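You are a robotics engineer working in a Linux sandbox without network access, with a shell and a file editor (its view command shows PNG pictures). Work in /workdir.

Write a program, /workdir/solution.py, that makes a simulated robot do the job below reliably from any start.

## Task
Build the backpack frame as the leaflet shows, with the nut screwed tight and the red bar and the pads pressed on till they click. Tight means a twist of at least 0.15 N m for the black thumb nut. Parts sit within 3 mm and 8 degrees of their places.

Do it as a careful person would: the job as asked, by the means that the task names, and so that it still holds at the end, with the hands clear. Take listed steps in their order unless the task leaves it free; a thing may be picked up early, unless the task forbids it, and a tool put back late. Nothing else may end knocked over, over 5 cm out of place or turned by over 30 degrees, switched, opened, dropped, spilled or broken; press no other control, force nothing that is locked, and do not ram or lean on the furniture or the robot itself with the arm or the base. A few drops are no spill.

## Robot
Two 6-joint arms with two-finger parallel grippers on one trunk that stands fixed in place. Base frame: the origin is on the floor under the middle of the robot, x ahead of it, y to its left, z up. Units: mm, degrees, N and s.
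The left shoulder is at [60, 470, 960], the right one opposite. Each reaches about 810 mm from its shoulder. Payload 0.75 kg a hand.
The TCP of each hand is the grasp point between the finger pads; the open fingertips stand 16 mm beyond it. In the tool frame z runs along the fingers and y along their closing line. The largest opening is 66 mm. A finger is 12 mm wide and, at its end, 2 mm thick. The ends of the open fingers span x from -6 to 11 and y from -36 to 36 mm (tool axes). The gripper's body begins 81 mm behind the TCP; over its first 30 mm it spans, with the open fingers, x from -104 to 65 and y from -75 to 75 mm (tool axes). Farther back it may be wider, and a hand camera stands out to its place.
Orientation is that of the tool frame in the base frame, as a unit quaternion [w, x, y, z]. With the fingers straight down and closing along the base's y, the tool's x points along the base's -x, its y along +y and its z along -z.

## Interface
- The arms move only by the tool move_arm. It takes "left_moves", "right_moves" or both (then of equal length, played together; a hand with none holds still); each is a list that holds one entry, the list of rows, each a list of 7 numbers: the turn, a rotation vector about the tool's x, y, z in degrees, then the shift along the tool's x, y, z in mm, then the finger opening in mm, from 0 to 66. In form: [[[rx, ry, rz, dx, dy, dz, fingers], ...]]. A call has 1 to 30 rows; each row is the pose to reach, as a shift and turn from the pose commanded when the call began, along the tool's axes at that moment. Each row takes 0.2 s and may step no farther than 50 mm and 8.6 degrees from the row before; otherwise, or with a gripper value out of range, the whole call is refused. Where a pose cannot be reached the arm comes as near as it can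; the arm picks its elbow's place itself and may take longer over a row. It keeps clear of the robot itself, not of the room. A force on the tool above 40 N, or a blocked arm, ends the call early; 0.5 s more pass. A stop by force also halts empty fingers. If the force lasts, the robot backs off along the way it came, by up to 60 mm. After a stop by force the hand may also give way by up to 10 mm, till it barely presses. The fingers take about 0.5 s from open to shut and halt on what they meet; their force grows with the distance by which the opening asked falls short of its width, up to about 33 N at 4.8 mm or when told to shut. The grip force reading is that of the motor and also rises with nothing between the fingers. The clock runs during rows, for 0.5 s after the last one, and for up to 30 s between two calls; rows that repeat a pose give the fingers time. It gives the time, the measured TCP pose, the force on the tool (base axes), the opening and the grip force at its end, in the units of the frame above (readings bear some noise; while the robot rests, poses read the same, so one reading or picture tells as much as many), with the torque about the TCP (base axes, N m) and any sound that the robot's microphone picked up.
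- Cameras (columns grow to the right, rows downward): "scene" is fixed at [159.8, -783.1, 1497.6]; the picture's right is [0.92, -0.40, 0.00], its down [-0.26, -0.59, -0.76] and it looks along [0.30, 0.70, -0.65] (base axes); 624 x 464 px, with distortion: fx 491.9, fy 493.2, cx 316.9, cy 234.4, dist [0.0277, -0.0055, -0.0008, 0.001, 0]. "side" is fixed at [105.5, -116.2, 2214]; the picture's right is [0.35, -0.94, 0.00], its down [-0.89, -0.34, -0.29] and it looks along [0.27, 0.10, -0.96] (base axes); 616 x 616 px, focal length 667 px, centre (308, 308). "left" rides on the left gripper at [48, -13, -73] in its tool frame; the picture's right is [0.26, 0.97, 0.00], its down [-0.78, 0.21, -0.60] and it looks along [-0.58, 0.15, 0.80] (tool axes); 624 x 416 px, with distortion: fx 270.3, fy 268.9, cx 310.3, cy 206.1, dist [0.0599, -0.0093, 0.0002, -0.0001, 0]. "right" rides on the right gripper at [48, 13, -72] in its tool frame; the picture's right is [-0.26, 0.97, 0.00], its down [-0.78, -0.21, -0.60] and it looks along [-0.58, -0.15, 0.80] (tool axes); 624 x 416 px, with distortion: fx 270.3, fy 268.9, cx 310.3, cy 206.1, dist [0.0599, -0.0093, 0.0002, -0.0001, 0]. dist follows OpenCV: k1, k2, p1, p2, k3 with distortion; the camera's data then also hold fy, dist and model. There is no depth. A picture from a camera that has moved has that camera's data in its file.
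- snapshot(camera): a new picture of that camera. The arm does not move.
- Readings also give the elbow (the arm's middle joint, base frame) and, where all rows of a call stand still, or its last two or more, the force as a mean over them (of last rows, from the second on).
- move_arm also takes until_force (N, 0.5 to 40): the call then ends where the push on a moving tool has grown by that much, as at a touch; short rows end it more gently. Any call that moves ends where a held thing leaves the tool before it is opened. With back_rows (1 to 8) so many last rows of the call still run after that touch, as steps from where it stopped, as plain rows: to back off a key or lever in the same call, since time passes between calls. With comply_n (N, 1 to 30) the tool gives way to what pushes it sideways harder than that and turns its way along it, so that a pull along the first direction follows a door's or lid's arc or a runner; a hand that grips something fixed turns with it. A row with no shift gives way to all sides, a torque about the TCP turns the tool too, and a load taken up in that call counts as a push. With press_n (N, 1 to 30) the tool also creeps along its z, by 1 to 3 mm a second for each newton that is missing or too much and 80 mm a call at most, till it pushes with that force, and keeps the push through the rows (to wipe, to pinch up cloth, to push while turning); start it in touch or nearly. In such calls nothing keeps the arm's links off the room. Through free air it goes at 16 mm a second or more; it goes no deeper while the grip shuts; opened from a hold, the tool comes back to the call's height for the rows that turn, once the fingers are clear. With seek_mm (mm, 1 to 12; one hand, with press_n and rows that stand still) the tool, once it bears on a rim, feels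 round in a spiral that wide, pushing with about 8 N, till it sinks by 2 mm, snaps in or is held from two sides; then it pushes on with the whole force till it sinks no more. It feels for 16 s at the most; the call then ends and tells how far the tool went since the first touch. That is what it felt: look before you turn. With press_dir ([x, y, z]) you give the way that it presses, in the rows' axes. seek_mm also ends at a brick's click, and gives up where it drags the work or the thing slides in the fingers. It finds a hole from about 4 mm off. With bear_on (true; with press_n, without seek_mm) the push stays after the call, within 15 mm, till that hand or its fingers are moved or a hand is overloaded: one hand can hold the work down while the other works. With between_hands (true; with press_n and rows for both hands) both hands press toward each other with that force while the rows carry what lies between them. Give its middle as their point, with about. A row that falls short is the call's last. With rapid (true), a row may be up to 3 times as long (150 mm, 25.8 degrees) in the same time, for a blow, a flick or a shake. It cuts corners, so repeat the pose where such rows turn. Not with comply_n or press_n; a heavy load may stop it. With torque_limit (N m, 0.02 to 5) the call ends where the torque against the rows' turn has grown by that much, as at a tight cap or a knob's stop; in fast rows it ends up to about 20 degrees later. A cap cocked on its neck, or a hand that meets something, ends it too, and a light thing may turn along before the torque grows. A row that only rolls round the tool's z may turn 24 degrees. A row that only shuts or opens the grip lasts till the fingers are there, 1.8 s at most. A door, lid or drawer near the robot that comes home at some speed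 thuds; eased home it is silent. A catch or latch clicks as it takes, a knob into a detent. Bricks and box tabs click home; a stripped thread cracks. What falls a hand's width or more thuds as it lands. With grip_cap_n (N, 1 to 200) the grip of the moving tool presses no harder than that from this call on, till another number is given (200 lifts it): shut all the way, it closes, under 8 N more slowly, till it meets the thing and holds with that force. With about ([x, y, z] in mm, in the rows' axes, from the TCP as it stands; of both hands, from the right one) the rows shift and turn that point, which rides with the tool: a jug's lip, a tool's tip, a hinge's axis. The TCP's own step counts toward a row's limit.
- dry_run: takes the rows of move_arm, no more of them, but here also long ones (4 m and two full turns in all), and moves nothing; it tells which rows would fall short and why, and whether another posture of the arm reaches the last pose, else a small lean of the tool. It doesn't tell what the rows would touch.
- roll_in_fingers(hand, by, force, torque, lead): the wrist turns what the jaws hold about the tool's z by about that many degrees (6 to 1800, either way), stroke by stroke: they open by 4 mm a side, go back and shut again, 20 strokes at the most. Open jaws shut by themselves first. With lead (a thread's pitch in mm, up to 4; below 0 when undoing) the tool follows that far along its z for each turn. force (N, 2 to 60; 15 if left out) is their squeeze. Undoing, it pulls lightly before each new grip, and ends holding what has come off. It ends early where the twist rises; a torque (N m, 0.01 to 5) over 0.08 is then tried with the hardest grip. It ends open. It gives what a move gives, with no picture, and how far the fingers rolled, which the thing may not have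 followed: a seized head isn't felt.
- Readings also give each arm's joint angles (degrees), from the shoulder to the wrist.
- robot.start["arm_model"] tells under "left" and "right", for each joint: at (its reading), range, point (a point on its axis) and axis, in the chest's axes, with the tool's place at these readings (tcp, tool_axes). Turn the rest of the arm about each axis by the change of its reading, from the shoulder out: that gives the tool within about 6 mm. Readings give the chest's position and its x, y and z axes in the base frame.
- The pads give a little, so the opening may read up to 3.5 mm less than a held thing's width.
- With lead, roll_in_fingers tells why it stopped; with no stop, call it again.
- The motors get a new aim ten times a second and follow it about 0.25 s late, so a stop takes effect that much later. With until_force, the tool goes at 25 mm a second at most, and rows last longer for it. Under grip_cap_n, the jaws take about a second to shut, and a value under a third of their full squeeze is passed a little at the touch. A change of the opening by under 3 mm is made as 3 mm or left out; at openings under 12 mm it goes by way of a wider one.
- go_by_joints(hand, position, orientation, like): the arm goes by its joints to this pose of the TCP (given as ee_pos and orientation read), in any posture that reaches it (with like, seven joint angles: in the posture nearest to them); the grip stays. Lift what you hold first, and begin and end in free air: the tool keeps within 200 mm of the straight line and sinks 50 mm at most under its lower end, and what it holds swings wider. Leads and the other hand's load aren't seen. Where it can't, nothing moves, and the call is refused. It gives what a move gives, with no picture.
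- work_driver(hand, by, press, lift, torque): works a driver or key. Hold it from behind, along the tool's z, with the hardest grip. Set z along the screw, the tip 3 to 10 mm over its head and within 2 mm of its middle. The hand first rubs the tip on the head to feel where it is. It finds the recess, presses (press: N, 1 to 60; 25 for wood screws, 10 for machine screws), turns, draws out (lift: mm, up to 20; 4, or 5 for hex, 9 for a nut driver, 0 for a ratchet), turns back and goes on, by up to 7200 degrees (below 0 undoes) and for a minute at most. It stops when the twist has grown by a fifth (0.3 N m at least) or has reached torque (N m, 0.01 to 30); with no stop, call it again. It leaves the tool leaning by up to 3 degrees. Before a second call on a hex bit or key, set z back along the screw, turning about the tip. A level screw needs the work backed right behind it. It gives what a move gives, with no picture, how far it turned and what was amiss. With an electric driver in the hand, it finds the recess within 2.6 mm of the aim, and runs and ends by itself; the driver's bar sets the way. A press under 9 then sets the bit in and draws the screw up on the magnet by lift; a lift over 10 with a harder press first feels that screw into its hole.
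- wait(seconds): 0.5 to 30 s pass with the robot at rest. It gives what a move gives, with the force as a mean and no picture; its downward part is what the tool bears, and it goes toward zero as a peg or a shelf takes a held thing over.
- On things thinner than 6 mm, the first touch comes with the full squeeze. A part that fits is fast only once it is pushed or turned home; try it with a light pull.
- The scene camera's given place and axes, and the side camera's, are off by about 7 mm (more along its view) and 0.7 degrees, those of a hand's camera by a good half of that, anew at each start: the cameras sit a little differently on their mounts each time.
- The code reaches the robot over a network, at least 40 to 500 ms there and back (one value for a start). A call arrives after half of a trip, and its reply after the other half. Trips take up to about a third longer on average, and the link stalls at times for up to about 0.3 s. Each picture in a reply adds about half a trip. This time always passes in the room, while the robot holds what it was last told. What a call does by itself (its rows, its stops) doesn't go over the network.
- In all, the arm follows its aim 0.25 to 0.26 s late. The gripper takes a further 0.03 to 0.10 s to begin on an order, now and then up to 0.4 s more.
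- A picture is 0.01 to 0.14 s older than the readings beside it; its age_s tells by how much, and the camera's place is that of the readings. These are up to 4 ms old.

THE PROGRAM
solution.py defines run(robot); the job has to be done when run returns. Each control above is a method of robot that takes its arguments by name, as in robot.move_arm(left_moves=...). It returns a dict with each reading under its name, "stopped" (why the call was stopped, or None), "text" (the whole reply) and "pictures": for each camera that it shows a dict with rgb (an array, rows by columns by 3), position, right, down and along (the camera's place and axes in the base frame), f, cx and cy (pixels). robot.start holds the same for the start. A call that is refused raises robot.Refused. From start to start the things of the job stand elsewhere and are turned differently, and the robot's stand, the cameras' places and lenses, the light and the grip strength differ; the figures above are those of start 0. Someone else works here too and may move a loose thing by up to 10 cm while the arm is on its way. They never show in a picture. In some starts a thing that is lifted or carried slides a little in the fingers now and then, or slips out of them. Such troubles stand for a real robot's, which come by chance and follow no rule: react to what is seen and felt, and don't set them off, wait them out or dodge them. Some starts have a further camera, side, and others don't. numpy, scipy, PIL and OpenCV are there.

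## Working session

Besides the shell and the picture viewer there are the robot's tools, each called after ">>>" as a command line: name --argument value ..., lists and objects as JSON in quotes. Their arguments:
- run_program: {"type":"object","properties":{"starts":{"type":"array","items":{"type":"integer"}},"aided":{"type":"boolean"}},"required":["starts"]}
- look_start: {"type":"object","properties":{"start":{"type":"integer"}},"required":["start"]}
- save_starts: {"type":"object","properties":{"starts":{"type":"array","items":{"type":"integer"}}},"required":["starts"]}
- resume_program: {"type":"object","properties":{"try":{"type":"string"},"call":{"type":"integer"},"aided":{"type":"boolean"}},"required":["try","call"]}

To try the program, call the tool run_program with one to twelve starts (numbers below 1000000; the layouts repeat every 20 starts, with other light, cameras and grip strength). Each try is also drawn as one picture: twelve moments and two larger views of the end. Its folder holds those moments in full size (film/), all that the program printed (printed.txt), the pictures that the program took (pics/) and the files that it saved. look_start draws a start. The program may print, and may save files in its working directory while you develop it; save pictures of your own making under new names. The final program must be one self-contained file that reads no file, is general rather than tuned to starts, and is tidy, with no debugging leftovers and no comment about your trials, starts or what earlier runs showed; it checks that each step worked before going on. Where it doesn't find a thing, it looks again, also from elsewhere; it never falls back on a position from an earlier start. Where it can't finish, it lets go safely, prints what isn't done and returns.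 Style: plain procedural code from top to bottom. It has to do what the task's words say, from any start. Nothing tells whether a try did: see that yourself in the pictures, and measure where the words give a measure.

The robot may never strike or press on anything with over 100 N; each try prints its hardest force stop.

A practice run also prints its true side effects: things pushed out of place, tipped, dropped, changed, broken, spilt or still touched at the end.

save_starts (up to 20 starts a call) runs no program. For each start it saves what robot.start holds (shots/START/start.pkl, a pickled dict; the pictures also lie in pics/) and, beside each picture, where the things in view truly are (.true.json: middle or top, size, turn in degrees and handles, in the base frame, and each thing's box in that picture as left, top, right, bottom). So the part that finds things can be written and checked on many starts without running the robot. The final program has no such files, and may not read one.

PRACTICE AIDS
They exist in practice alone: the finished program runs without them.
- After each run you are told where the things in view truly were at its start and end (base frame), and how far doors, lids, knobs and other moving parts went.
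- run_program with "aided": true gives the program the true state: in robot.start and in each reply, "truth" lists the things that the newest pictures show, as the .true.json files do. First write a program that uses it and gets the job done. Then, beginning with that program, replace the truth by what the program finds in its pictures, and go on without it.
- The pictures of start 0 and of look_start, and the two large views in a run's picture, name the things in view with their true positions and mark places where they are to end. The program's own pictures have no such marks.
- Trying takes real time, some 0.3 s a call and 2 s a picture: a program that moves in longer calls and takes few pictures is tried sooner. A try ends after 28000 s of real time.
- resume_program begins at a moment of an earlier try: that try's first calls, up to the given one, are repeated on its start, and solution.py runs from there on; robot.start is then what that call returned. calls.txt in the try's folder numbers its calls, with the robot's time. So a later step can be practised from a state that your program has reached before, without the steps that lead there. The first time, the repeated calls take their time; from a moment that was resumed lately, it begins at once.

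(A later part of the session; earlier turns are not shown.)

```bash
cd /workdir && cat src/10_geometry.py src/20_arms.py src/30_shapes.py
```

```text
"""Builds the backpack frame: two stays, the red bar, the hip plate, the nut and three pads.

The hand cameras find every part by fitting its outline.  The frame sheet doubles as the
target on which both arms are calibrated, and it is slid to wherever the arm at work reaches it.
Units are mm, degrees and N; poses are 4 x 4 matrices.
"""
import cv2
import numpy as np
from scipy.sparse import coo_matrix, csgraph
from scipy.spatial import ConvexHull
from scipy.spatial.transform import Rotation

UP = np.array([0.0, 0.0, 1.0])
FINGERS_DOWN = np.diag([-1.0, 1.0, -1.0])
HANDS = ("left", "right")


class Trouble(Exception):
    """The job cannot be finished."""


class Mishap(Exception):
    """A step went wrong and is worth another try."""


class Awkward(Mishap):
    """A part has to be laid down and taken anew."""


# ---------------------------------------------------------------- poses

def turn(v):
    return cv2.Rodrigues(np.radians(np.asarray(v, float)))[0]


def turn_of(R):
    return Rotation.from_matrix(R).as_rotvec(degrees=True)


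def pose(p=(0, 0, 0), R=None):
    T = np.eye(4)
    T[:3, 3] = p
    if R is not None:
        T[:3, :3] = R
    return T


def flat(x, y, z, yaw):
    return pose((x, y, z), turn((0, 0, yaw)))


def inv(T):
    return pose(-T[:3, :3].T @ T[:3, 3], T[:3, :3].T)


def apply(T, P):
    return np.asarray(P, float) @ T[:3, :3].T + T[:3, 3]


def twist(x):
    return pose(x[:3], turn(x[3:]))


def untwist(T):
    return np.r_[T[:3, 3], turn_of(T[:3, :3])]


def raised(T, height):
    return pose(height * UP) @ T


def wrap(angle, period=360):
    return (angle + period / 2) % period - period / 2


def heading(v):
    return np.degrees(np.arctan2(v[1], v[0]))


def yaw_of(T):
    return heading(T[:3, 0])


def tilt_of(T):
    return np.degrees(np.arccos(np.clip(T[2, 2], -1, 1)))


def levelled(T):
    return flat(*T[:3, 3], yaw_of(T))


def hand_pose(p, yaw, lean=0.0, toward=None):
    """Fingers down at p, the camera looking toward yaw, the fingers swung out by lean."""
    a = np.radians(yaw if toward is None else toward)
    return pose(p, turn(lean * np.array([np.sin(a), -np.cos(a), 0])) @ turn((0, 0, yaw)) @ FINGERS_DOWN)


def lean_and_yaw(T):
    """A hand's orientation as a level rotation vector after a turn about the vertical."""
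    axis = np.cross(-UP, T[:3, 2])
    size = np.linalg.norm(axis)
    lean = axis / max(size, 1e-9) * np.degrees(np.arctan2(size, -T[2, 2]))
    return lean, heading((turn(-lean) @ T[:3, :3] @ FINGERS_DOWN)[:, 0])


# ---------------------------------------------------------------- the arms' model

UPPER_ARM, FOREARM, HAND_LENGTH = 305.9, 300.0, 200.0
SHOULDER_END = 80.3      # the upper arm's farthest swing from the vertical
JOINT_GIVE = np.array([0.145, 0.145, 0.14, 0.6, 0.6, 0.6])     # degrees per N m
ARM = {}                 # per hand: what was commanded, what is read, the camera's mount, the load
WORLD = {}               # the calibration and where the things are

# The calibration vector holds, for each arm, the joints' offsets and sag, the shift and tilt of
# its foot and the error of its camera's mount; then the sheet's x, y, z and yaw.
ARM_SPREAD = np.r_[1.5, 1, 1, 2.5, 2, 2.5, 0, .05, .12, .5, .5, 0, 4, 3, 2, .3, .4, 0, .3, .3, .3, .25, .25, .2]
SHEET_AT = slice(48, 52)


def arm_slice(hand):
    return slice(0, 24) if hand == "left" else slice(24, 48)


def links(hand, q):
    """Points and axes of the six joints, and the tool's pose, for the joint angles q."""
    shoulder = ARM[hand]["shoulder"]
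    waist = turn((0, 0, q[0]))
    elbow = shoulder + UPPER_ARM * (waist @ turn((0, q[1], 0)))[:, 2]
    forearm = waist @ turn((0, q[1] + q[2], 0))
    wrist = elbow + FOREARM * forearm[:, 2]
    rolled = forearm @ turn((0, 0, q[3]))
    R = rolled @ turn((0, q[4], 0)) @ turn((0, 0, q[5]))
    points = np.array([shoulder, shoulder, elbow, wrist, wrist, wrist])
    axes = np.array([UP, waist[:, 1], waist[:, 1], forearm[:, 2], rolled[:, 1], R[:, 2]])
    return points, axes, pose(wrist + HAND_LENGTH * R[:, 2], R)


def forward(hand, q):
    return links(hand, q)[2]


def joints(hand, T):
    """Joint angles for a tool pose; out of reach, those of the stretched arm."""
    w = T[:3, 3] - HAND_LENGTH * T[:3, 2] - ARM[hand]["shoulder"]
    c = np.clip((w @ w - UPPER_ARM ** 2 - FOREARM ** 2) / (2 * UPPER_ARM * FOREARM), -1, 1)
    bend = np.degrees(np.arccos(c))
    swing = heading((w[2], np.hypot(w[0], w[1]))) - heading((UPPER_ARM + FOREARM * c, FOREARM * np.sqrt(1 - c * c)))
    M = (turn((0, 0, heading(w))) @ turn((0, swing + bend, 0))).T @ T[:3, :3]
    return np.array([heading(w), swing, bend, heading(M[:, 2]), np.degrees(np.arccos(np.clip(M[2, 2], -1, 1))),
                     heading((-M[2, 0], M[2, 1]))])


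def weight_torques(hand, q):
    points, axes, T = links(hand, q)
    masses = (((points[1] + points[2]) / 2, 0.8), ((points[2] + points[3]) / 2, 0.8), (apply(T, (-5, 0, -130)), 0.9))
    moments = np.array([[(c[1] * m, -c[0] * m, m) for c, m in masses[first:]] + [(0, 0, 0)] * first
                        for first in (0, 0, 1, 2, 2, 2)]).sum(1)
    about = moments[:, :2] - moments[:, 2:] * np.c_[points[:, 1], -points[:, 0]]
    return -0.00981 * (about * axes[:, :2]).sum(1)


def true_pose(hand, q, calibration=None):
    """Where the tool truly is when its joints read q."""
    c = (WORLD["x"] if calibration is None else calibration)[arm_slice(hand)]
    foot = pose(ARM[hand]["shoulder"])
    return foot @ twist(c[12:18]) @ inv(foot) @ forward(hand, q + c[:6] + c[6:12] * weight_torques(hand, q))


def joints_for(hand, T):
    """What the joints read when the tool truly is at T."""
    c = WORLD["x"][arm_slice(hand)]
    foot = pose(ARM[hand]["shoulder"])
    q = joints(hand, foot @ inv(twist(c[12:18])) @ inv(foot) @ T) - c[:6]
    q -= c[6:12] * weight_torques(hand, q)
    q[5] = wrap(q[5])
    return q


def mount(hand, calibration=None):
    c = (WORLD["x"] if calibration is None else calibration)[arm_slice(hand)]
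    return twist(c[18:]) @ ARM[hand]["mount"]


def tool(hand):
    return true_pose(hand, ARM[hand]["read"])


def sheet_pose(calibration=None):
    return flat(*(WORLD["x"] if calibration is None else calibration)[SHEET_AT])


def slack(hand, T):
    """Degrees that the tightest joint has to spare at T; below zero the pose is not to be used."""
    q = joints_for(hand, T)
    return min(SHOULDER_END - 2 - q[1], (q[2] - 14) / 2, (150 - q[2]) / 2, (q[4] - 15) / 2, (120 - q[4]) / 2,
               (168 - abs(q[5])) / 2, (110 - abs(q[3])) / 2)


# ---------------------------------------------------------------- moving

def quaternion_pose(p, q):
    return pose(p, Rotation.from_quat([q[1], q[2], q[3], q[0]]).as_matrix())


def note(reply):
    """Keeps a reply's readings."""
    for hand in HANDS:
        arm = ARM[hand]
        arm["read"] = joints(hand, quaternion_pose(reply[hand + "_ee_pos"], reply[hand + "_orientation"]))
        arm["width"] = reply[hand + "_gripper_width"]
        arm["torque"] = np.array(reply[hand + "_wrist_torque"])
    WORLD["heard"] += str(reply.get("heard") or "")


def trail(hand, q, way):
    """How far joints that came from the direction way (+1 or -1) rest from their command."""
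    load = weight_torques(hand, q)
    sag = np.array([0, 0.14, 0.13, 0.6, 0, 0]) * load
    return sag - way * np.array([0.14, 0.03 + 0.1 * abs(load[1]), 0.42, 0.18, 0.25, 0.2])


def send(robot, hand, commands, opening=None, rest=1):
    """Runs the arm through joint commands."""
    arm = ARM[hand]
    if opening is not None:
        arm["opening"] = float(opening)
    commands = [within_limits(q) for q in list(commands) + [commands[-1]] * rest]
    for first in range(0, len(commands), 30):
        part = commands[first:first + 30]
        start = inv(forward(hand, arm["command"]))
        steps = [untwist(start @ forward(hand, q)) for q in part]
        rows = [[*map(float, s[3:]), *map(float, s[:3]), arm["opening"]] for s in steps]
        reply = robot.move_arm(**{hand + "_moves": [rows]})
        note(reply)
        arm.update(command=part[-1], lost=bool(reply["stopped"]) or "out of reach" in reply["text"])
        if arm["holds"] and arm["width"] < arm["holds"]["gripped"] - 4:
            raise Mishap(f"the {arm['holds']['name']} slipped out of the fingers")
        if arm["lost"]:
            raise Mishap(f"the {hand} arm stopped short")


def anchor(robot, hand):
    """After a stop, gives the arm an absolute command where it stands, so that its command is known again."""
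    arm = ARM[hand]
    if not arm["lost"]:
        return
    q = within_limits(arm["read"] - trail(hand, arm["read"], np.zeros(6)))
    T = forward(hand, q)
    x, y, z, w = Rotation.from_matrix(T[:3, :3]).as_quat()
    try:
        note(robot.go_by_joints(hand=hand, position=T[:3, 3].tolist(), orientation=[w, x, y, z]))
    except robot.Refused:
        q = arm["read"]
    arm.update(command=q, way=np.zeros(6), lost=False)


def within_limits(q):
    return np.clip(q, (-170, -80, 7, -170, 3, -173), (170, SHOULDER_END, 165, 170, 124, 173))


def path(hand, goal, step):
    """Poses on the way to the true pose goal: the wrist goes straight, the yaw the way the joint allows."""
    start, q0, q1 = tool(hand), ARM[hand]["read"], joints_for(hand, goal)
    (lean0, yaw0), (lean1, yaw1) = lean_and_yaw(start), lean_and_yaw(goal)
    expected = (q1[0] - q0[0]) - (q1[5] - q0[5])
    spin = expected + wrap(yaw1 - yaw0 - expected)
    wrist0, wrist1 = (T[:3, 3] - HAND_LENGTH * T[:3, 2] for T in (start, goal))
    span = max(np.linalg.norm(goal[:3, 3] - start[:3, 3]), np.linalg.norm(wrist1 - wrist0))
    count = int(max(span / step, (abs(spin) + np.linalg.norm(lean1 - lean0)) / min(6, step / 2))) + 1
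    out = []
    for t in np.arange(1, count + 1) / count:
        R = turn(lean0 + t * (lean1 - lean0)) @ turn((0, 0, yaw0 + t * spin)) @ FINGERS_DOWN
        p = wrist0 + t * (wrist1 - wrist0) + HAND_LENGTH * R[:, 2]
        p[2] = start[2, 3] + t * (goal[2, 3] - start[2, 3])
        out.append(pose(p, R))
    return out


def follow(robot, hand, poses, opening=None):
    """Leads the tool through these true poses, with each joint's sag and friction allowed for."""
    arm = ARM[hand]
    begin, way = arm["read"], arm["way"]
    extra = (begin - arm["command"] - trail(hand, begin, way)) * np.abs(way)
    extreme, commands = begin, []
    for q in (joints_for(hand, T) for T in poses):
        going = np.abs(q - extreme) > 0.06
        way = np.where(going, np.sign(q - extreme), way)
        extreme = np.where(going, q, extreme)
        kept = np.clip(extra, -0.8, 0.8) * np.clip(1.2 - np.abs(q - begin) / 12, 0, 1) * (way == arm["way"])
        commands.append(q - trail(hand, q, way) - kept)
    arm["way"] = way
    send(robot, hand, commands, opening)


def move(robot, hand, goal, step=25.0, opening=None):
    anchor(robot, hand)
    follow(robot, hand, path(hand, goal, step), opening)


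def miss_of(hand, goal, point=(0, 0, 0), onward=-UP):
    """How far a point of the tool is from where it should be, across and along onward, and the turn in degrees."""
    now = tool(hand)
    d = apply(now, point) - apply(goal, point)
    return np.linalg.norm(np.cross(d, onward)), d @ onward, np.linalg.norm(turn_of(now[:3, :3] @ goal[:3, :3].T))


def settle(robot, hand, goal, side=0.8, point=(0, 0, 0), onward=-UP, opening=None):
    """Runs up to a near goal again and again, every joint from the side it will go on from, till it is met."""
    arm = ARM[hand]
    anchor(robot, hand)
    q, back = joints_for(hand, goal), joints_for(hand, pose(-7 * onward) @ goal)
    if np.abs(back - arm["read"]).max() > 4:
        move(robot, hand, pose(-7 * onward) @ goal, 8, opening)
    way = np.where(q >= back, 1.0, -1.0)
    back -= way * np.array([0.2, 0.2, 0.3, 0.4, 0.4, 0.4])
    behind = trail(hand, q, way)
    for stroke in range(14):
        send(robot, hand, [back - trail(hand, q, -way)] * 2 + list(np.linspace(back, q, 4) - behind), opening)
        arm["way"] = way
        across, along, angle = miss_of(hand, goal, point, onward)
        if across < side + 0.08 * stroke and abs(along) < 1.2 + 0.25 * stroke and angle < 0.8 + 0.05 * stroke:
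            return
        behind += (arm["read"] - q) * (0.8 if stroke == 0 else 0.35)


def go_on(robot, hand, start, goal, step=3.0):
    """Carries a settled command on from start to goal; as no joint turns back, the tool keeps its line."""
    change = joints_for(hand, goal) - joints_for(hand, start)
    count = int(np.linalg.norm((goal - start)[:3, 3]) / step) + 1
    send(robot, hand, ARM[hand]["command"] + np.outer(np.arange(1, count + 1) / count, change))


def bearing_down(hand, force):
    """What to add to the joint commands so that the soft arm presses straight down with this force."""
    points, axes, T = links(hand, ARM[hand]["read"])
    return JOINT_GIVE * (np.cross(axes, T[:3, 3] - points) @ (-force * UP)) / 1000


def set_fingers(robot, hand, opening):
    anchor(robot, hand)
    send(robot, hand, [ARM[hand]["command"]], opening)
    return ARM[hand]["width"]

# ---------------------------------------------------------------- shapes

def ring(a, b, r, z, at=(0, 0)):
    """Corners of a rounded a x b rectangle at height z."""
    arc = np.radians(np.linspace(0, 90, 7)) if r > 0 else np.zeros(1)
    corners = [np.c_[sx * (a / 2 - r) + r * np.cos(arc + k * np.pi / 2), sy * (b / 2 - r) + r * np.sin(arc + k * np.pi / 2)]
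               for k, (sx, sy) in enumerate(((1, 1), (-1, 1), (-1, -1), (1, -1)))]
    return np.c_[np.vstack(corners) + at, np.full(4 * len(arc), z)]


def disc(d, z, at=(0, 0), n=24):
    w = np.arange(n) * 2 * np.pi / n
    return np.c_[at[0] + d / 2 * np.cos(w), at[1] + d / 2 * np.sin(w), np.full(n, z)]


def solid(look, *rings, unseen=None):
    """A convex piece; look names the contrast at its outline, unseen picks edges that show none."""
    V = np.vstack(rings)
    hull = ConvexHull(V)
    faces = hull.equations[:, :3]
    pairs = [(np.delete(tri, k), faces[[i, j]]) for i, (tri, beside) in enumerate(zip(hull.simplices, hull.neighbors))
             for k, j in enumerate(beside) if j > i and faces[i] @ faces[j] < 0.99999]
    ends, normals = np.array([p[0] for p in pairs]), np.array([p[1] for p in pairs])
    keep = ~unseen(V[ends]) if unseen else np.ones(len(ends), bool)
    return dict(look=look, V=V, ends=ends[keep], normals=normals[keep], planes=np.unique(hull.equations.round(5), axis=0))


def box(look, a, b, low, high, at=(0, 0), r=0, unseen=None):
    return solid(look, ring(a, b, r, low, at), ring(a, b, r, high, at), unseen=unseen)


def mark(look, V):
    """A flat figure on a top face."""
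    V = np.asarray(V, float)
    ends = np.c_[np.arange(len(V)), np.roll(np.arange(len(V)), -1)]
    ends = ends[np.linalg.norm(V[ends[:, 1]] - V[ends[:, 0]], axis=1) > 1e-6]
    out = np.cross(V[ends[:, 1]] - V[ends[:, 0]], UP)
    return dict(look=look, V=V, ends=ends, out=out / np.linalg.norm(out, axis=1, keepdims=True))


def sheet_shape():
    """Origin in the middle of the top face, x toward the pegs."""
    def sill(E):
        return (np.abs(E[:, :, 2]).max(1) < 0.01) & (np.abs(E[:, 0, 0] - E[:, 1, 0]) < 0.01)

    shape = [mark("light", ring(300, 180, 22, 0)), box("dark", 7.6, 29.9, 0, 6.9, (-18, 0)),
             solid("dark", disc(32, 0, (-82, 0)), disc(32, 13.1, (-82, 0))),
             solid(None, disc(17, 13, (-82, 0), 8), disc(9, 28, (-82, 0), 8))]
    for s in (-1, 1):
        peg = (122, 28 * s)
        shape += [box("dark", 28.9, 19.3, 0, 15, (-126.6, 62 * s), unseen=sill),
                  box("dark", 21.8, 19.3, 0, 15, (11, 62 * s), unseen=sill), box("dark", 29.9, 7.6, 0, 6.9, (62, 27 * s)),
                  solid("dark", disc(6.9, 0, peg, 12), disc(6.9, 9.6, peg, 12), disc(4.8, 11, peg, 12))]
    return shape


def finger(opening, side, back):
    """Corners of one finger from its tip to the tool's z = back."""
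    tip = np.array([[-1.67, 0, 15.7], [8.28, 0, 15.7], [8.28, 1.78, 15.7], [-1.67, 1.78, 15.7]])
    far = np.array([[-14.21, 3.42, -20], [15.52, 3.42, -20], [15.52, 17.19, -20], [-14.21, 17.19, -20]])
    return (np.vstack([tip, tip + (15.7 - back) / 35.7 * (far - tip)]) + (0, opening / 2, 0)) * (1, side, 1)


def knuckle(opening, side):
    a = np.radians(np.arange(-30, 121, 15))
    x, z = np.r_[13.5 + 15 * np.cos(a), 22.5, -15, -15], np.r_[-52.5 + 15 * np.sin(a), -75, -75, -52.5]
    return np.vstack([np.c_[x, np.full(len(x), side * (opening / 2 + y)), z] for y in (14, 26)])


def stay_shape():
    rings = [disc(d, x, (0, 5), 16)[:, [2, 0, 1]] for d, x in ((6.8, -125), (9.55, -121.8), (9.55, 121.8), (6.8, 125))]
    return [solid("copper", *rings)]


def bar_shape():
    """The arrow points along -y."""
    top = np.vstack([ring(155.8, 33.9, 0, 16)[:2], ring(155.8, 33.9, 4.5, 16)[14:]])
    return [mark("red", top), mark("white", [(0, -10.6, 16), (15.9, 9.9, 16), (-15.9, 9.9, 16)]), box(None, 154, 32, 0, 15.9)]


def plate_shape():
    slots = [mark("hole", ring(6.25, 26, 0, 5, (x, 0))) for x in (-66, 66)]
    return [box("teal", 169.3, 47.5, 0, 5, r=18), mark("hole", ring(15.3, 15.3, 0, 5))] + slots


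def nut_shape():
    return [solid("black", disc(25.1, 0.3), disc(25.1, 10.7), disc(23, 11.7)), mark("dark", disc(8.5, 11.7, n=12))]


def pad(a, b, height, r, edge):
    """What all pads share, with the shape and the top face for these measures."""
    levels = ((1.9, 0), (0, 2.8), (0, height - edge), (0.3 * edge, height - 0.3 * edge), (edge, height))
    return dict(shape=[solid("foam", *[ring(a - 2 * inset, b - 2 * inset, r - inset, z) for inset, z in levels])],
                top=mark("darker", ring(a - 0.3 * edge, b - 0.3 * edge, r - 0.15 * edge, height - edge / 2)),
                corner=10, colour="dark", hand="left", lies=747)


# Each kind of part has its origin in the middle of its underside and x along its length.
# lies: the usual height of the underside; tips: how far above the underside the fingertips take it.
KINDS = {
    "stay": dict(shape=stay_shape(), size=(250, 10, 10), corner=0, colour="copper", count=2, hand="right", lies=756, tips=1.5),
    "bar": dict(shape=bar_shape(), size=(156, 34, 16), corner=2, colour="red", count=1, hand="left", lies=747, tips=5),
    "plate": dict(shape=plate_shape(), size=(170, 48, 5), corner=18, colour="teal", count=1, hand="left", lies=755, tips=-3),
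    "lumbar pad": dict(pad(73.8, 46.0, 21.6, 10.0, 3.4), size=(74, 46, 22), count=1, tips=6),
    "shoulder pad": dict(pad(65.3, 31.3, 17.4, 9.5, 2.3), size=(66, 32, 18), count=2, tips=5),
    "nut": dict(shape=nut_shape(), size=(25, 25, 12), corner=12.5, colour="dark", count=1, hand="left", lies=746, tips=3.5),
}
# The turn of a round part about its own axis cannot be seen.
UNSEEN_TURN = {"stay": 3, "nut": 5}
SHEET = dict(shape=sheet_shape(), size=(300, 180, 3), corner=22, colour="sheet", lies=740)
```

```bash
cd /workdir && cat src/40_vision.py src/50_looking.py
```

```text
# ---------------------------------------------------------------- fitting outlines in pictures

# Mixes of red, green and blue that are higher inside a piece than around it.
CONTRAST = dict(dark=[(-.33, -.33, -.33)], darker=[(-.6, -.6, -.6)], light=[(1, 0, 0)], white=[(0, 1, 0)], red=[(1, -1.3, 0)],
                teal=[(-1.1, 0, 1)], hole=[(1, -.5, -.5), (0, -.5, -.5)], copper=[(1, 0, -1.4)],
                foam=[(0, -.6, .3), (1.6, -2.4, .8), (-1.1, 0, 1.1)], black=[(0, -1, 0), (1, -1, 0), (-.7, 0, .7)])
CONTRAST["near foam"] = CONTRAST["foam"] + [(-.6, -.6, -.6), (.6, .6, .6)]     # close up, the fuzzy rim may be the lighter side


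def project(view, P):
    x, y = P[..., 0] / P[..., 2], P[..., 1] / P[..., 2]
    k1, k2, p1, p2, k3 = view["dist"]
    r = np.minimum(x * x + y * y, 3.0)
    g = 1 + r * (k1 + r * (k2 + r * k3))
    return np.stack([view["f"] * (x * g + 2 * p1 * x * y + p2 * (r + 2 * x * x)) + view["cx"],
                     view["fy"] * (y * g + p1 * (r + 2 * y * y) + 2 * p2 * x * y) + view["cy"]], -1)


def in_sight(view, C):
    """Pixels of the camera-frame points C, and which of them are in the picture and clear of the fingers."""
    uv = project(view, np.maximum(C, (-np.inf, -np.inf, 1)))
    height, width = view["hidden"].shape
    u, v = np.clip(uv[..., 0] + 0.5, 0, width - 1).astype(int), np.clip(uv[..., 1] + 0.5, 0, height - 1).astype(int)
    return uv, (C[..., 2] > 20) & ~view["hidden"][v, u], (v, u)


def hidden_by_fingers(view, camera_on_tool, opening):
    mask = np.zeros(view["rgb"].shape[:2], np.uint8)
    t = np.linspace(0, 1, 12)[:, None, None, None]
    for V in [finger(opening, s, -72) for s in (-1, 1)] + [knuckle(opening, s) for s in (-1, 1)]:
        C = apply(inv(camera_on_tool), (V[:, None] * t + V[None] * (1 - t)).reshape(-1, 3))
        cv2.fillConvexPoly(mask, cv2.convexHull(project(view, C[C[:, 2] > 3]).round().astype(np.int32)), 1)
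    return cv2.dilate(mask, cv2.getStructuringElement(cv2.MORPH_ELLIPSE, (9, 9))) > 0


def view_of(picture, gains=(1, 1, 1)):
    view = dict(picture, dist=np.array(picture.get("dist", np.zeros(5)), float), fy=picture.get("fy", picture["f"]))
    axes = np.array([picture["right"], picture["down"], picture["along"]]).T
    view["told"] = pose(picture["position"], Rotation.from_matrix(axes).as_matrix())
    colour = picture["rgb"].astype(np.float32) * np.float32(gains)
    view["colour"] = colour / np.float32(np.percentile(colour[::4, ::4].mean(2), 90))
    view["hidden"] = np.pad(np.zeros(np.subtract(colour.shape[:2], 8), bool), 4, constant_values=True)
    return view


def entry(piece, eye, P):
    """Where the rays from eye to P (at 1) enter a convex piece; inf where they miss it."""
    a = piece["planes"][:, :3] @ eye + piece["planes"][:, 3]
    b = (P - eye) @ piece["planes"][:, :3].T
    t = -a / np.where(b == 0, 1e-12, b)
    first, last = np.where(b < 0, t, 0).max(1), np.where(b >= 0, t, np.inf).min(1)
    return np.where(first < last, first, np.inf)


def outline(view, shape, T, others=(), gap=5.0):
    """Samples of the visible outline of a shape at T; others are (shape, pose) that may hide it. Camera frame."""
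    eye, rows = inv(T)[:3, 3], [np.zeros((0, 11))]
    for k, piece in enumerate(shape):
        E = piece["V"][piece["ends"]]
        if "planes" in piece:
            facing = ((eye - E[:, 0])[:, None] * piece["normals"]).sum(2)
            edges, out = np.flatnonzero(facing[:, 0] * facing[:, 1] < 0), piece["normals"].sum(1)
        else:
            edges, out = np.flatnonzero(eye[2] > E[:, 0, 2]), piece["out"]
        if piece["look"] is None or not len(edges):
            continue
        E, C = E[edges], apply(T, E[edges])
        z = np.maximum(C[..., 2], 25)
        length = np.minimum(np.linalg.norm(C[:, 0, :2] / z[:, :1] - C[:, 1, :2] / z[:, 1:], axis=1) * view["f"], 900)
        n = np.maximum(np.round(length / gap), 1).astype(int)
        i = np.repeat(np.arange(len(E)), n)
        t = (np.arange(len(i)) - (np.cumsum(n) - n)[i] + 0.5) / n[i]
        t = t * z[i, 0] / (t * z[i, 0] + (1 - t) * z[i, 1])
        d = E[i, 1] - E[i, 0]
        rows.append(np.c_[E[i, 0] + t[:, None] * d, d, out[edges][i], np.minimum(length / n / gap, 1)[i], np.full(len(i), k)])
    S = np.vstack(rows)
    S = S[in_sight(view, apply(T, S[:, :3]))[1]]
    P, d, owner = S[:, :3], S[:, 3:6] / np.linalg.norm(S[:, 3:6], axis=1, keepdims=True), S[:, 10].astype(int)
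    C, looks = apply(T, P), np.array([str(piece["look"]) for piece in shape])[owner]
    aside = np.cross(d, P - eye)
    aside *= np.sign((aside * S[:, 6:9]).sum(1, keepdims=True)) / (np.linalg.norm(aside, axis=1, keepdims=True) + 1e-9)
    aside *= C[:, 2:] * 2.5 / view["f"]
    clear = np.ones(len(S), bool)
    for k, piece in enumerate(shape):
        if "planes" in piece:
            t = entry(piece, eye, P + aside)
            clear &= (owner == k) | ~((t < 0.98) | np.isfinite(t) & (looks == piece["look"]))
    for other, where in others:
        X = inv(where) @ T
        for piece in other:
            if "planes" in piece:
                t = entry(piece, apply(X, eye), apply(X, np.vstack([P + aside, P - aside]))).reshape(2, -1).min(0)
                clear &= ~((t < 1) | np.isfinite(t) & (looks == piece["look"]))
    uv = project(view, C)
    normal = (project(view, apply(T, P + 0.1 * d)) - uv)[:, ::-1] * (1, -1)
    normal /= np.linalg.norm(normal, axis=1, keepdims=True) + 1e-12
    normal *= np.sign((normal * (project(view, apply(T, P + aside)) - uv)).sum(1, keepdims=True))
    return dict(P=P[clear], uv=uv[clear], normal=normal[clear], weight=S[clear, 9], look=looks[clear])


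def slopes(view, o, reach):
    """The fall of contrast along each sample's normal, in half pixels up to reach either way."""
    s = np.arange(-reach - 2, reach + 2.01, 0.5)
    along = o["normal"][:, ::-1] * (-1, 1)
    uv = o["uv"][:, None] + s[:, None] * o["normal"][:, None]
    colour = sum(cv2.remap(view["colour"], np.float32(uv + k * along[:, None]), None, cv2.INTER_LINEAR,
                           borderMode=cv2.BORDER_REPLICATE) for k in (-1, 0, 1))
    fall = (colour[:, :-4] + colour[:, 1:-3] - colour[:, 3:-1] - colour[:, 4:]) / 6
    g = np.zeros(fall.shape[:2], np.float32)
    for look in set(o["look"]):
        g[o["look"] == look] = (fall[o["look"] == look] @ np.transpose(CONTRAST[look])).max(2)
    return s[2:-2], g


def find_edges(view, o, reach):
    """Each sample's distance to the nearest good edge, in pixels, and how clear that edge is."""
    s, g = slopes(view, o, reach)
    peak = np.zeros_like(g)
    peak[:, 1:-1] = np.where((g[:, 1:-1] >= g[:, :-2]) & (g[:, 1:-1] > g[:, 2:]), g[:, 1:-1], 0)
    k = np.clip(np.argmax(np.sqrt(np.maximum(peak, 0)) * np.exp(-0.5 * (s / reach) ** 2), 1), 1, len(s) - 2)
    i = np.arange(len(k))
    a, b, c = g[i, k - 1], g[i, k], g[i, k + 1]
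    return s[k] + 0.25 * np.clip((a - c) / np.minimum(a - 2 * b + c, -1e-9), -1, 1), np.clip((peak[i, k] - 0.02) / 0.06, 0, 1)


def jacobian(view, o, T, x):
    """Pixels along the normals per unit of the twist x, for a shape at T @ twist(x)."""
    base = project(view, apply(T @ twist(x), o["P"]))
    return np.array([((project(view, apply(T @ twist(x + d), o["P"])) - base) * o["normal"]).sum(1)
                     for d in 0.01 * np.eye(6)]).T / 0.01


def rough_twists(view, shape, T, spread, others, keep):
    """The most promising twists, found by trying many against blurred edges."""
    o = outline(view, shape, T, others, gap=7)
    if len(o["P"]) < 8:
        return []
    J, root, rng = jacobian(view, o, T, np.zeros(6)), np.linalg.cholesky(spread), np.random.default_rng(0)
    J = J @ root
    s, g = slopes(view, o, int(np.clip(2.5 * np.linalg.norm(J, axis=1).max(), 6, 70)))
    X = rng.normal(size=(1500, 6))
    for blur, scatter in ((5, 0.35), (3, 0.15), (2, 0.07), (1, 0)):
        soft = cv2.GaussianBlur(cv2.dilate(np.clip(g, 0, 0.2), np.ones((1, 2 * blur + 1))), (0, 1), blur * 1.5)
        k = np.clip(np.round((X @ J.T - s[0]) * 2).astype(int), 0, len(s) - 1)
        best = X[np.argsort(0.001 * (X ** 2).sum(1) - soft[np.arange(len(g)), k] @ o["weight"] / o["weight"].sum())[:25]]
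        X = np.repeat(best, 60, 0) + rng.normal(size=X.shape) * scatter * rng.random((len(X), 1))
    return list(best[:keep] @ root.T)


def refine(view, shape, T, spread, others, x):
    prior = np.linalg.inv(spread)
    for reach in (8, 5, 3, 2, 2):
        o = outline(view, shape, T @ twist(x), others)
        if len(o["P"]) < 8:
            return None
        (off, clear), J, step = find_edges(view, o, reach), jacobian(view, o, T, x), np.zeros(6)
        for scale in (reach, reach / 2, reach / 3, reach / 3):
            w = clear * o["weight"] / (1 + ((off - J @ step) / scale) ** 2) ** 2 / (reach / 2) ** 2
            information = J.T @ (w[:, None] * J) + prior
            step = np.linalg.solve(information, J.T @ (w * off) - prior @ x)
        x = x + step
    met = (np.abs(off - J @ step) < 1.0) * clear * o["weight"]
    return dict(T=T @ twist(x), x=x, met=met.sum(), share=met.sum() / o["weight"].sum(), surprise=x @ prior @ x,
                spread=np.linalg.inv(information))


def fit(view, shape, T, spread, others=(), tries=2):
    """The shape's pose in the camera frame near T, given the covariance spread of its twist; None if out of sight."""
    starts = [np.zeros(6)] + rough_twists(view, shape, T, spread, others, tries)
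    found = [f for f in (refine(view, shape, T, spread, others, x) for x in starts) if f]
    return max(found, key=lambda f: f["met"] * f["share"] - 0.3 * f["surprise"], default=None)


def spread_of(*deviations):
    return np.diag(np.square(deviations, dtype=float))


def carried(spread, T):
    """The covariance of a twist in one frame, seen as a twist of the frame T within it."""
    A = np.array([untwist(inv(T) @ twist(d) @ T) for d in 0.001 * np.eye(6)]).T / 0.001
    return A @ spread @ A.T


# ---------------------------------------------------------------- cameras and calibration

def set_up(robot):
    start = robot.start
    WORLD.update(x=np.zeros(52), P=spread_of(*ARM_SPREAD, *ARM_SPREAD, 0, 0, 1, 0), parts=[], views=[], heard="")
    for hand in HANDS:
        shoulder = np.round(start["chest position"]) + start["arm_model"][hand]["point"][1]
        ARM[hand] = dict(shoulder=shoulder, opening=66.0, lost=True, way=np.zeros(6), holds=None)
    note(start)
    for hand in HANDS:
        arm, view = ARM[hand], view_of(start["pictures"][hand])
        arm["mount"] = arm["told mount"] = inv(forward(hand, arm["read"])) @ view["told"]
        find_mount(hand, start["pictures"][hand])
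        arm["gains"] = white_balance(view, hidden_by_fingers(view, arm["mount"], arm["width"]))


def find_mount(hand, picture):
    """Finds the camera's place on the hand from the open fingers in its picture."""
    arm = ARM[hand]
    tips = [solid("dark", finger(arm["width"], s, -20), unseen=lambda E: E[:, :, 2].max(1) < 0) for s in (-1, 1)]
    told = inv(arm["told mount"])
    found = fit(view_of(picture), tips, told, carried(spread_of(3.5, 3.5, 7, 0.4, 0.4, 0.4), told), tries=5)
    if found and found["met"] > arm.get("mount met", 20):
        arm.update({"mount": inv(found["T"]), "mount met": found["met"]})


def view_from(hand, picture):
    arm = ARM[hand]
    view = view_of(picture, arm["gains"])
    view.update(hand=hand, q=arm["read"])
    view["hidden"] |= hidden_by_fingers(view, arm["mount"], arm["width"])
    return view


def look(robot, hand):
    return view_from(hand, robot.snapshot(camera=hand)["pictures"][hand])


def camera(view, calibration=None):
    return true_pose(view["hand"], view["q"], calibration) @ mount(view["hand"], calibration)


def doubt_sheet(shift, angle):
    """The sheet may have slid by about so much."""
    WORLD["P"][SHEET_AT, SHEET_AT] += spread_of(shift, shift, 0.05, angle)


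def fit_sheet(view):
    """Fits the sheet where the calibration expects it, without adopting the result."""
    x = WORLD["x"]
    T = inv(camera(view)) @ sheet_pose()
    J = np.zeros((6, 52))
    for k in np.r_[arm_slice(view["hand"]), SHEET_AT]:
        d = x + 0.001 * np.eye(52)[k]
        J[:, k] = untwist(inv(T) @ inv(camera(view, d)) @ sheet_pose(d)) / 0.001
    spread = J @ WORLD["P"] @ J.T + carried(spread_of(0.25, 0.25, 0.25, 0.08, 0.08, 0.08), T)
    found = fit(view, SHEET["shape"], T, spread, in_the_way(view), tries=3)
    return found and dict(found, gain=WORLD["P"] @ J.T @ np.linalg.inv(spread), before=spread)


def adopt_sheet(found, least=30):
    """A Kalman step on both the arm's calibration and the sheet's place."""
    if not found or found["share"] < 0.6 or found["met"] < least:
        return False
    WORLD["x"] += found["gain"] @ found["x"]
    WORLD["P"] -= found["gain"] @ (found["before"] - found["spread"]) @ found["gain"].T
    WORLD["P"] = (WORLD["P"] + WORLD["P"].T) / 2
    return True


def place_of(part):
    if part["state"] == "held":
        return tool(part["hand"]) @ part["pose"]
    return sheet_pose() @ part["pose"] if part["state"] == "fitted" else part["pose"]


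def in_the_way(view, but=SHEET):
    """The other things that may hide an outline, in the camera's frame."""
    things = [(part["shape"], place_of(part)) for part in WORLD["parts"] if part is not but]
    if but is not SHEET:
        things.append((SHEET["shape"], sheet_pose()))
    return [(shape, inv(camera(view)) @ T) for shape, T in things]


def on_sheet(part):
    return (np.abs((inv(sheet_pose()) @ place_of(part))[:2, 3]) < (150, 90)).all()


def guise(part):
    """The outlines by which a part shows best: over the light sheet a pad's sides fade and its top stands out."""
    if "top" in part and part["state"] != "loose":
        return [dict(part["shape"][0], look="near foam"), part["top"]]
    return [part["top"]] if "top" in part and on_sheet(part) else part["shape"]


def fit_part(view, part, tries=3):
    """Fits a part where it is expected, without adopting the result."""
    T = inv(camera(view)) @ place_of(part)
    seen = np.arange(6) != UNSEEN_TURN.get(part["name"])
    part["spread"] = part["spread"] * np.outer(seen, seen)
    own = part["state"] == "held" and part["hand"] == view["hand"]
    spread = part["spread"] + carried(spread_of(0.4, 0.4, 0.4, 0.12, 0.12, 0.12), T) * (0.01 if own else 1)
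    found = fit(view, guise(part), T, spread, in_the_way(view, part), tries)
    return found and dict(found, gain=part["spread"] @ np.linalg.inv(spread), before=spread)


def adopt_part(part, found, share=0.6):
    if not found or found["share"] < share or found["met"] < 8:
        return False
    part["pose"] = part["pose"] @ twist(found["gain"] @ found["x"])
    part["spread"] = part["spread"] - found["gain"] @ (found["before"] - found["spread"]) @ found["gain"].T
    part["spread"] += spread_of(0.3, 0.3, 0.3, 0.6, 0.6, 0.3)
    return True


def coverage(view, kind, T):
    """The share of a thing's rim that a view shows."""
    a, b, height = kind["size"]
    t = np.linspace(-0.5, 0.5, 7)[:, None]
    rim = np.vstack([t * (a, 0, 0) + (0, s * b / 2, height) for s in (-1, 1)] + [t * (0, b, 0) + (s * a / 2, 0, height) for s in (-1, 1)])
    return in_sight(view, apply(inv(camera(view)) @ T, rim))[1].mean()


def find_sheet(view):
    """Searches a whole view for the sheet, either way round."""
    x, P, found = WORLD["x"].copy(), WORLD["P"].copy(), []
    for T in likely_places([view], SHEET, [], 3):
        for yaw in (yaw_of(T), yaw_of(T) + 180):
            WORLD.update(x=np.r_[x[:48], T[0, 3], T[1, 3], x[50] or 743, wrap(yaw)], P=P.copy())
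            doubt_sheet(15, 5)
            f = fit_sheet(view)
            if f and f["share"] > 0.8 and f["met"] > 70:
                found.append((f, WORLD["x"], WORLD["P"]))
    f, WORLD["x"], WORLD["P"] = max(found, key=lambda c: c[0]["met"], default=(None, x, P))
    return adopt_sheet(f)


def find_parts(views, names):
    """Searches the views for the parts of these kinds that are still missing; returns places that deserve a closer look."""
    doubtful = []
    for fallen in (False, True):
        for name in lacking(names) if views else ():
            kind = KINDS[name]
            if fallen:     # down from its stand, or on top of another part
                kind = dict(kind, lies=TABLE + (1 if kind["lies"] > 750 else 23))
            found, places = [], likely_places(views, kind, known_patches(kind["colour"]), missing(name) + 3)
            for T in places:
                ways = [confirmed(views, name, T @ posture) for posture in postures(name)]
                found += sorted(filter(None, ways), key=lambda part: -part["score"])[:1]
            for part in sorted(found, key=lambda part: -part["score"]):
                if missing(name) and vacant(kind, part["pose"]):
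                    WORLD["parts"].append(part)
            doubtful += [(name, T[:3, 3]) for T in places if vacant(kind, T)][:missing(name)]
    return doubtful


def postures(name):
    """A part may lean steeply on an edge, the nut to any side; the bar may lie either way round."""
    centre = pose((0, 0, KINDS[name]["size"][2] / 2))
    tilts = [(0, 0)] + [(28, 0), (-28, 0)] * (name not in ("stay", "plate")) + [(0, 28), (0, -28)] * (name == "nut")
    return [flat(0, 0, 0, yaw) @ centre @ pose(R=turn((*tilt, 0))) @ inv(centre)
            for tilt in tilts for yaw in ((0, 180) if name == "bar" else (0,))]


def missing(name):
    return KINDS[name]["count"] - sum(part["name"] == name for part in WORLD["parts"])


def lacking(names):
    return [name for name in KINDS if name in names and missing(name)]


def known_patches(colour):
    """The outlines of the known things that show this colour from above."""
    outlines = [footprint(part, place_of(part), 2) for part in WORLD["parts"] if part["colour"] == colour]
    covered = painted([footprint(part, place_of(part)) for part in WORLD["parts"] if part["state"] == "fitted" and part["name"] != "stay"])
    fittings = [apply(sheet_pose(), piece["V"]) for piece in SHEET["shape"][1:] if colour == "dark"]
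    return outlines + [V for V in fittings if not at_cells(covered, V[:, :2]).all()]


def vacant(kind, T):
    return all(np.linalg.norm((place_of(part) - T)[:2, 3]) > 16 for part in WORLD["parts"] if part["colour"] == kind["colour"])


def loosely(kind, doubt):
    """The spread of a part whose rim may be off by about so much anywhere."""
    pitch, roll = np.degrees(np.array([2.25, 1.75]) * doubt / kind["size"][:2])
    return spread_of(doubt, doubt, doubt, roll, pitch, pitch)


def confirmed(views, name, T):
    """A loose part near T if its outline shows there in the best views, else None."""
    kind = KINDS[name]
    part = dict(kind, name=name, state="loose", pose=T, spread=loosely(kind, 4))
    met, shown = 0.0, 6.0
    for view in sorted(views, key=lambda view: np.linalg.norm((camera(view) - T)[:3, 3]) / 600 - coverage(view, kind, T))[:3]:
        found = coverage(view, kind, T) > (0.35 if met else 0.55) and fit_part(view, part)
        if found:
            adopt_part(part, found)
            met, shown = met + found["met"], shown + found["met"] / max(found["share"], 0.01)
    part["score"] = met / shown
    return part if part["score"] > 0.62 else None
```

```bash
cd /workdir && cat src/60_survey.py src/65_planning.py
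```

```text
# ---------------------------------------------------------------- getting about and looking round

CLEAR = 825.0     # the height at which empty fingers pass over everything on the table
CARRIED = 790.0   # the same for the underside of a part, kept low in case it slips out


def lowest(part):
    return min(apply(place_of(part), piece["V"])[:, 2].min() for piece in part["shape"])


def passing_height(hand):
    part = ARM[hand]["holds"]
    return CLEAR if part is None else CARRIED + max(tool(hand)[2, 3] - lowest(part), 18)


def rise(robot, hand):
    now, clear = tool(hand), passing_height(hand)
    if now[2, 3] < clear - 3:
        move(robot, hand, raised(now, clear - now[2, 3]), 10)


def travel(robot, hand, goal, opening=None):
    """Up, across and down to goal."""
    clear = passing_height(hand)
    if np.linalg.norm((goal - tool(hand))[:2, 3]) > 15 or miss_of(hand, goal)[2] > 10:
        rise(robot, hand)
        if goal[2, 3] < clear - 3:
            move(robot, hand, raised(goal, clear - goal[2, 3]), opening=opening)
    move(robot, hand, goal, 25 if goal[2, 3] > clear - 3 else 10, opening)


def bearing(hand, p):
    return heading(np.subtract(p[:2], ARM[hand]["shoulder"][:2]))


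def vantage(hand, target, distance, yaw, lean=0):
    """A pose from which the camera sees target just beyond the fingertips, leaning out as far as the reach needs."""
    for out in range(lean, 61, 5):
        T = hand_pose((0, 0, 0), yaw, out, bearing(hand, target))
        T[:3, 3] = target - T[:3, :3] @ (48 - 0.25 * distance, 0, distance - 73)
        T[:3, 3] = np.maximum(T[:3, 3], (290, -np.inf, CLEAR - 10 + max(out - 25, 0)))
        if slack(hand, T) > 1:
            return T
    return None


def look_at(robot, hand, target, distance, yaw, lean=0):
    """A view of target with open fingers, or None if the arm has no place for it."""
    T = vantage(hand, np.asarray(target, float), distance, yaw, lean)
    if T is None:
        return None
    try:
        travel(robot, hand, T, opening=66)
    except Mishap:
        return None
    return look(robot, hand)


def park(robot, hand):
    goal = hand_pose((380, ARM[hand]["shoulder"][1] * 0.85, 930), 0)
    if np.linalg.norm((goal - tool(hand))[:3, 3]) > 20:
        travel(robot, hand, goal)


def see_sheet(view, shift=0.5):
    """Updates the sheet, which may have slid by about shift, from a view."""
    for doubt, least in ((shift, 10), (shift + 12, 40)):
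        before = WORLD["P"].copy()
        doubt_sheet(doubt, doubt / 2)
        if adopt_sheet(fit_sheet(view), least):
            return True
        WORLD["P"] = before
    return False


def check_sheet(view, shift=0.5):
    """The same, for steps that cannot go on if the sheet has gone elsewhere."""
    if not see_sheet(view, shift):
        WORLD["sheet lost"] = not find_sheet(view)
        raise Mishap("the sheet is not where it was")


def search_sheet(robot, hand):
    """Looks for the sheet from higher up, in widening circles."""
    middle = sheet_pose()[:3, 3] if WORLD["x"][50] else np.array([500, 0, TABLE])
    side = 1 if hand == "left" else -1
    for x, y, yaw in ((0, 0, 10), (0, 0, 60), (0, -130, 10), (0, 130, 10), (-100, 0, -20), (100, 0, 30)):
        view = look_at(robot, hand, middle + (x, y, 0), 320, -side * yaw)
        if view and (WORLD["x"][50] and see_sheet(view) or find_sheet(view)):
            return
    raise Trouble("the frame sheet was not found")


def calibrate(robot, hand):
    """Looks at the sheet from several sides, which calibrates this arm."""
    side = 1 if hand == "left" else -1
    good = 0
    for k, (along, across, distance, yaw, lean) in enumerate((
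            (40, -30, 290, 45, 0), (20, -90, 230, -10, 0), (60, 0, 170, -65, 5), (0, 20, 190, 20, 25), (80, -20, 160, 95, 0),
            (0, 0, 260, -30, 10), (40, 0, 220, 60, 15))):
        target = sheet_pose()[:3, 3] + (across, side * along, 0)
        view = look_at(robot, hand, target, distance, bearing(hand, target) + side * yaw, lean)
        if view and k == 0:
            find_mount(hand, view)
        if view and (adopt_sheet(fit_sheet(view)) or find_sheet(view)):
            WORLD["views"].append(view)
            good += 1
        if good == 5:
            return
    if good < 3:
        raise Trouble(f"the {hand} camera does not make out the frame sheet")


def survey(robot, hand, names, near=None):
    """Looks round the point near, then over this hand's side of the table, till these parts are found; returns the views."""
    side = 1 if hand == "left" else -1
    rounds = [(WORLD["home"], spots) for spots in (
        ((60, 290, 0), (-40, 290, 0), (-150, 290, 0), (-60, 330, -70)), ((-120, 150, -60), (-100, 420, 0), (60, 200, -70), (60, 430, 40)),
        ((-130, 0, -30), (0, 0, 0), (130, 100, 0), (0, 300, -90), (-160, 300, 90)))]
    if near is not None:
        rounds = [(near, ((0, 0, 0), (-40, 0, -70))), (near, ((-90, 0, 0), (0, -80, 0), (0, 90, -60), (70, 0, 30)))] + rounds
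    views = []
    for middle, spots in rounds:
        for x, y, yaw in spots:
            target = (middle[0] + x, middle[1] + side * y, TABLE + 3)
            views += filter(None, [look_at(robot, hand, target, 290 if middle is WORLD["home"] else 240, side * yaw)])
        for name, target in find_parts(views, names):
            if missing(name):
                ahead = bearing(hand, target)
                find_parts(list(filter(None, [look_at(robot, hand, target, 190, ahead + yaw) for yaw in (-40, 40)])), names)
        if not lacking(names):
            return views
    raise Trouble("not found: " + ", ".join(lacking(names)))


def look_round(robot):
    """Calibrates both arms, finds all parts and maps the table."""
    set_up(robot)
    seen = any(find_sheet(view_from(hand, robot.start["pictures"][hand])) for hand in ("right", "left"))
    park(robot, "left")
    if not seen:
        search_sheet(robot, "right")
    for hand in ("right", "left"):
        calibrate(robot, hand)
        park(robot, hand)
    WORLD["home"] = sheet_place()
    for hand in HANDS:
        WORLD["views"] += survey(robot, hand, [name for name in KINDS if KINDS[name]["hand"] == hand])
        park(robot, hand)
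    map_table(WORLD.pop("views"))


# ---------------------------------------------------------------- planning where the sheet lies

HANDLES = (-125.0, 11.0)    # the sheet is slid by the pocket or the loop of its near stay
HANDLE_SIDE = -62.0
STAY_LEAN = 20              # if they can, the fingers point this far along the stay that they hold


def spots(places, u, v):
    """Where the points (u, v) of a flat thing are when it lies at each of places (x, y, yaw)."""
    c, s = np.cos(np.radians(places[..., 2:])), np.sin(np.radians(places[..., 2:]))
    return np.stack([places[..., :1] + c * u - s * v, places[..., 1:2] + s * u + c * v], -1)


def rim_of(kind):
    corners = footprint(kind, np.eye(4))
    sides = [np.linspace(a, b, int(np.linalg.norm(b - a) / 12) + 1, endpoint=False) for a, b in zip(corners, np.roll(corners, -1, 0))]
    return np.vstack(sides)[::2 if kind["size"][0] < 100 else 1]


def sheet_place():
    return WORLD["x"][[48, 49, 51]]


def stay_lane(places, seat):
    """The strip of table over which a stay is fed in."""
    return spots(places, np.arange(150, 311, 10), seat[1, 3])


def suits(job, places, room, more=0.0):
    """Whether a job can be done with the sheet at each of places."""
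    name, seat = job
    u, v = seat[:2, 3]
    if name == "stay":
        held = ARM["right"]["holds"]
        behind = apply(inv(held["pose"]), (0, 0, -HAND_LENGTH))[0] if held else -100 - HAND_LENGTH * np.sin(np.radians(STAY_LEAN))
        wrist = spots(places, np.array([-15, 160]) - behind, v)
        return in_reach("right", wrist, more).all(-1) & (at_cells(room, stay_lane(places, seat)).min(-1) > 24 - more)
    borne = at_cells(WORLD["mat"], spots(places, u + (10 - more) * np.array([1, 1, -1, -1]), v + 35 * np.array([1, -1, 1, -1])))
    return in_reach("left", spots(places, u, v), more)[..., 0] & borne.all(-1)


def handles_in_reach(places, more=0.0):
    xy = spots(places, np.array(HANDLES), HANDLE_SIDE)
    out = xy - ARM["left"]["shoulder"][:2]
    return in_reach("left", xy, more) & (np.abs(wrap(np.degrees(np.arctan2(out[..., 1], out[..., 0])) - places[..., 2:])) < 145 + more)


def route(room, worth):
    """The sheet's places along the cheapest way to a place of great worth; None if there is none."""
    steps = np.stack(np.mgrid[-17:18, -20:21, -20:21], -1)
    places, rim = sheet_place() + steps * (10, 10, 5), rim_of(SHEET).T
    clear, front = np.zeros((2,) + steps.shape[:3])
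    for k, layer in enumerate(places):
        xy = spots(layer, *rim)
        clear[k], front[k] = at_cells(room, xy).min(-1), xy[..., 0].min(-1)
    borne = at_cells(room_in(~WORLD["mat"]), places[..., :2]) > 45
    usable = (clear > 3) & (front > 235) & borne & handles_in_reach(places).any(-1)
    usable |= (np.abs(steps).max(-1) < 3) & (clear >= clear[17, 20, 20]) & handles_in_reach(places, 18).any(-1)
    toll = np.where(usable, 1 + 0.08 * np.maximum(18 - clear, 0) ** 2, np.inf)
    toll[[0, -1]] = toll[:, [0, -1]] = toll[:, :, [0, -1]] = np.inf
    toll, edges = toll.ravel(), []
    nodes = np.flatnonzero(np.isfinite(toll))
    for step in steps[16:19, 19:22, 19:22].reshape(-1, 3)[14:]:
        beside = nodes + step @ (41 * 41, 41, 1)
        length = np.linalg.norm(step * (10, 10, 12)) * (toll[nodes] + toll[beside]) / 2
        edges.append(np.c_[nodes, beside, length][np.isfinite(length)])
    a, b, length = np.vstack(edges).T
    graph = coo_matrix((length, (a.astype(int), b.astype(int))), (toll.size, toll.size))
    cost, before = csgraph.dijkstra(graph, directed=False, indices=toll.size // 2, return_predecessors=True)
    total = cost + 20 * toll - worth(places).ravel()
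    way = [total.argmin()]
    while before[way[-1]] >= 0:
        way.append(before[way[-1]])
    return places.reshape(-1, 3)[way[::-1]] if np.isfinite(total.min()) else None


def route_for(jobs, room):
    """A route to where the first of these jobs can be done, and as many of the next as may be."""
    def worth(places):
        in_a_row = np.cumprod([suits(job, places, room) for job in jobs], 0).sum(0)
        return np.where(in_a_row > 0, 400.0 * in_a_row, -np.inf)

    return route(room, worth)


def room_for_sheet(parts):
    return room_in(WORLD["fixed"] | painted([footprint(part, part["pose"]) for part in parts]))
```

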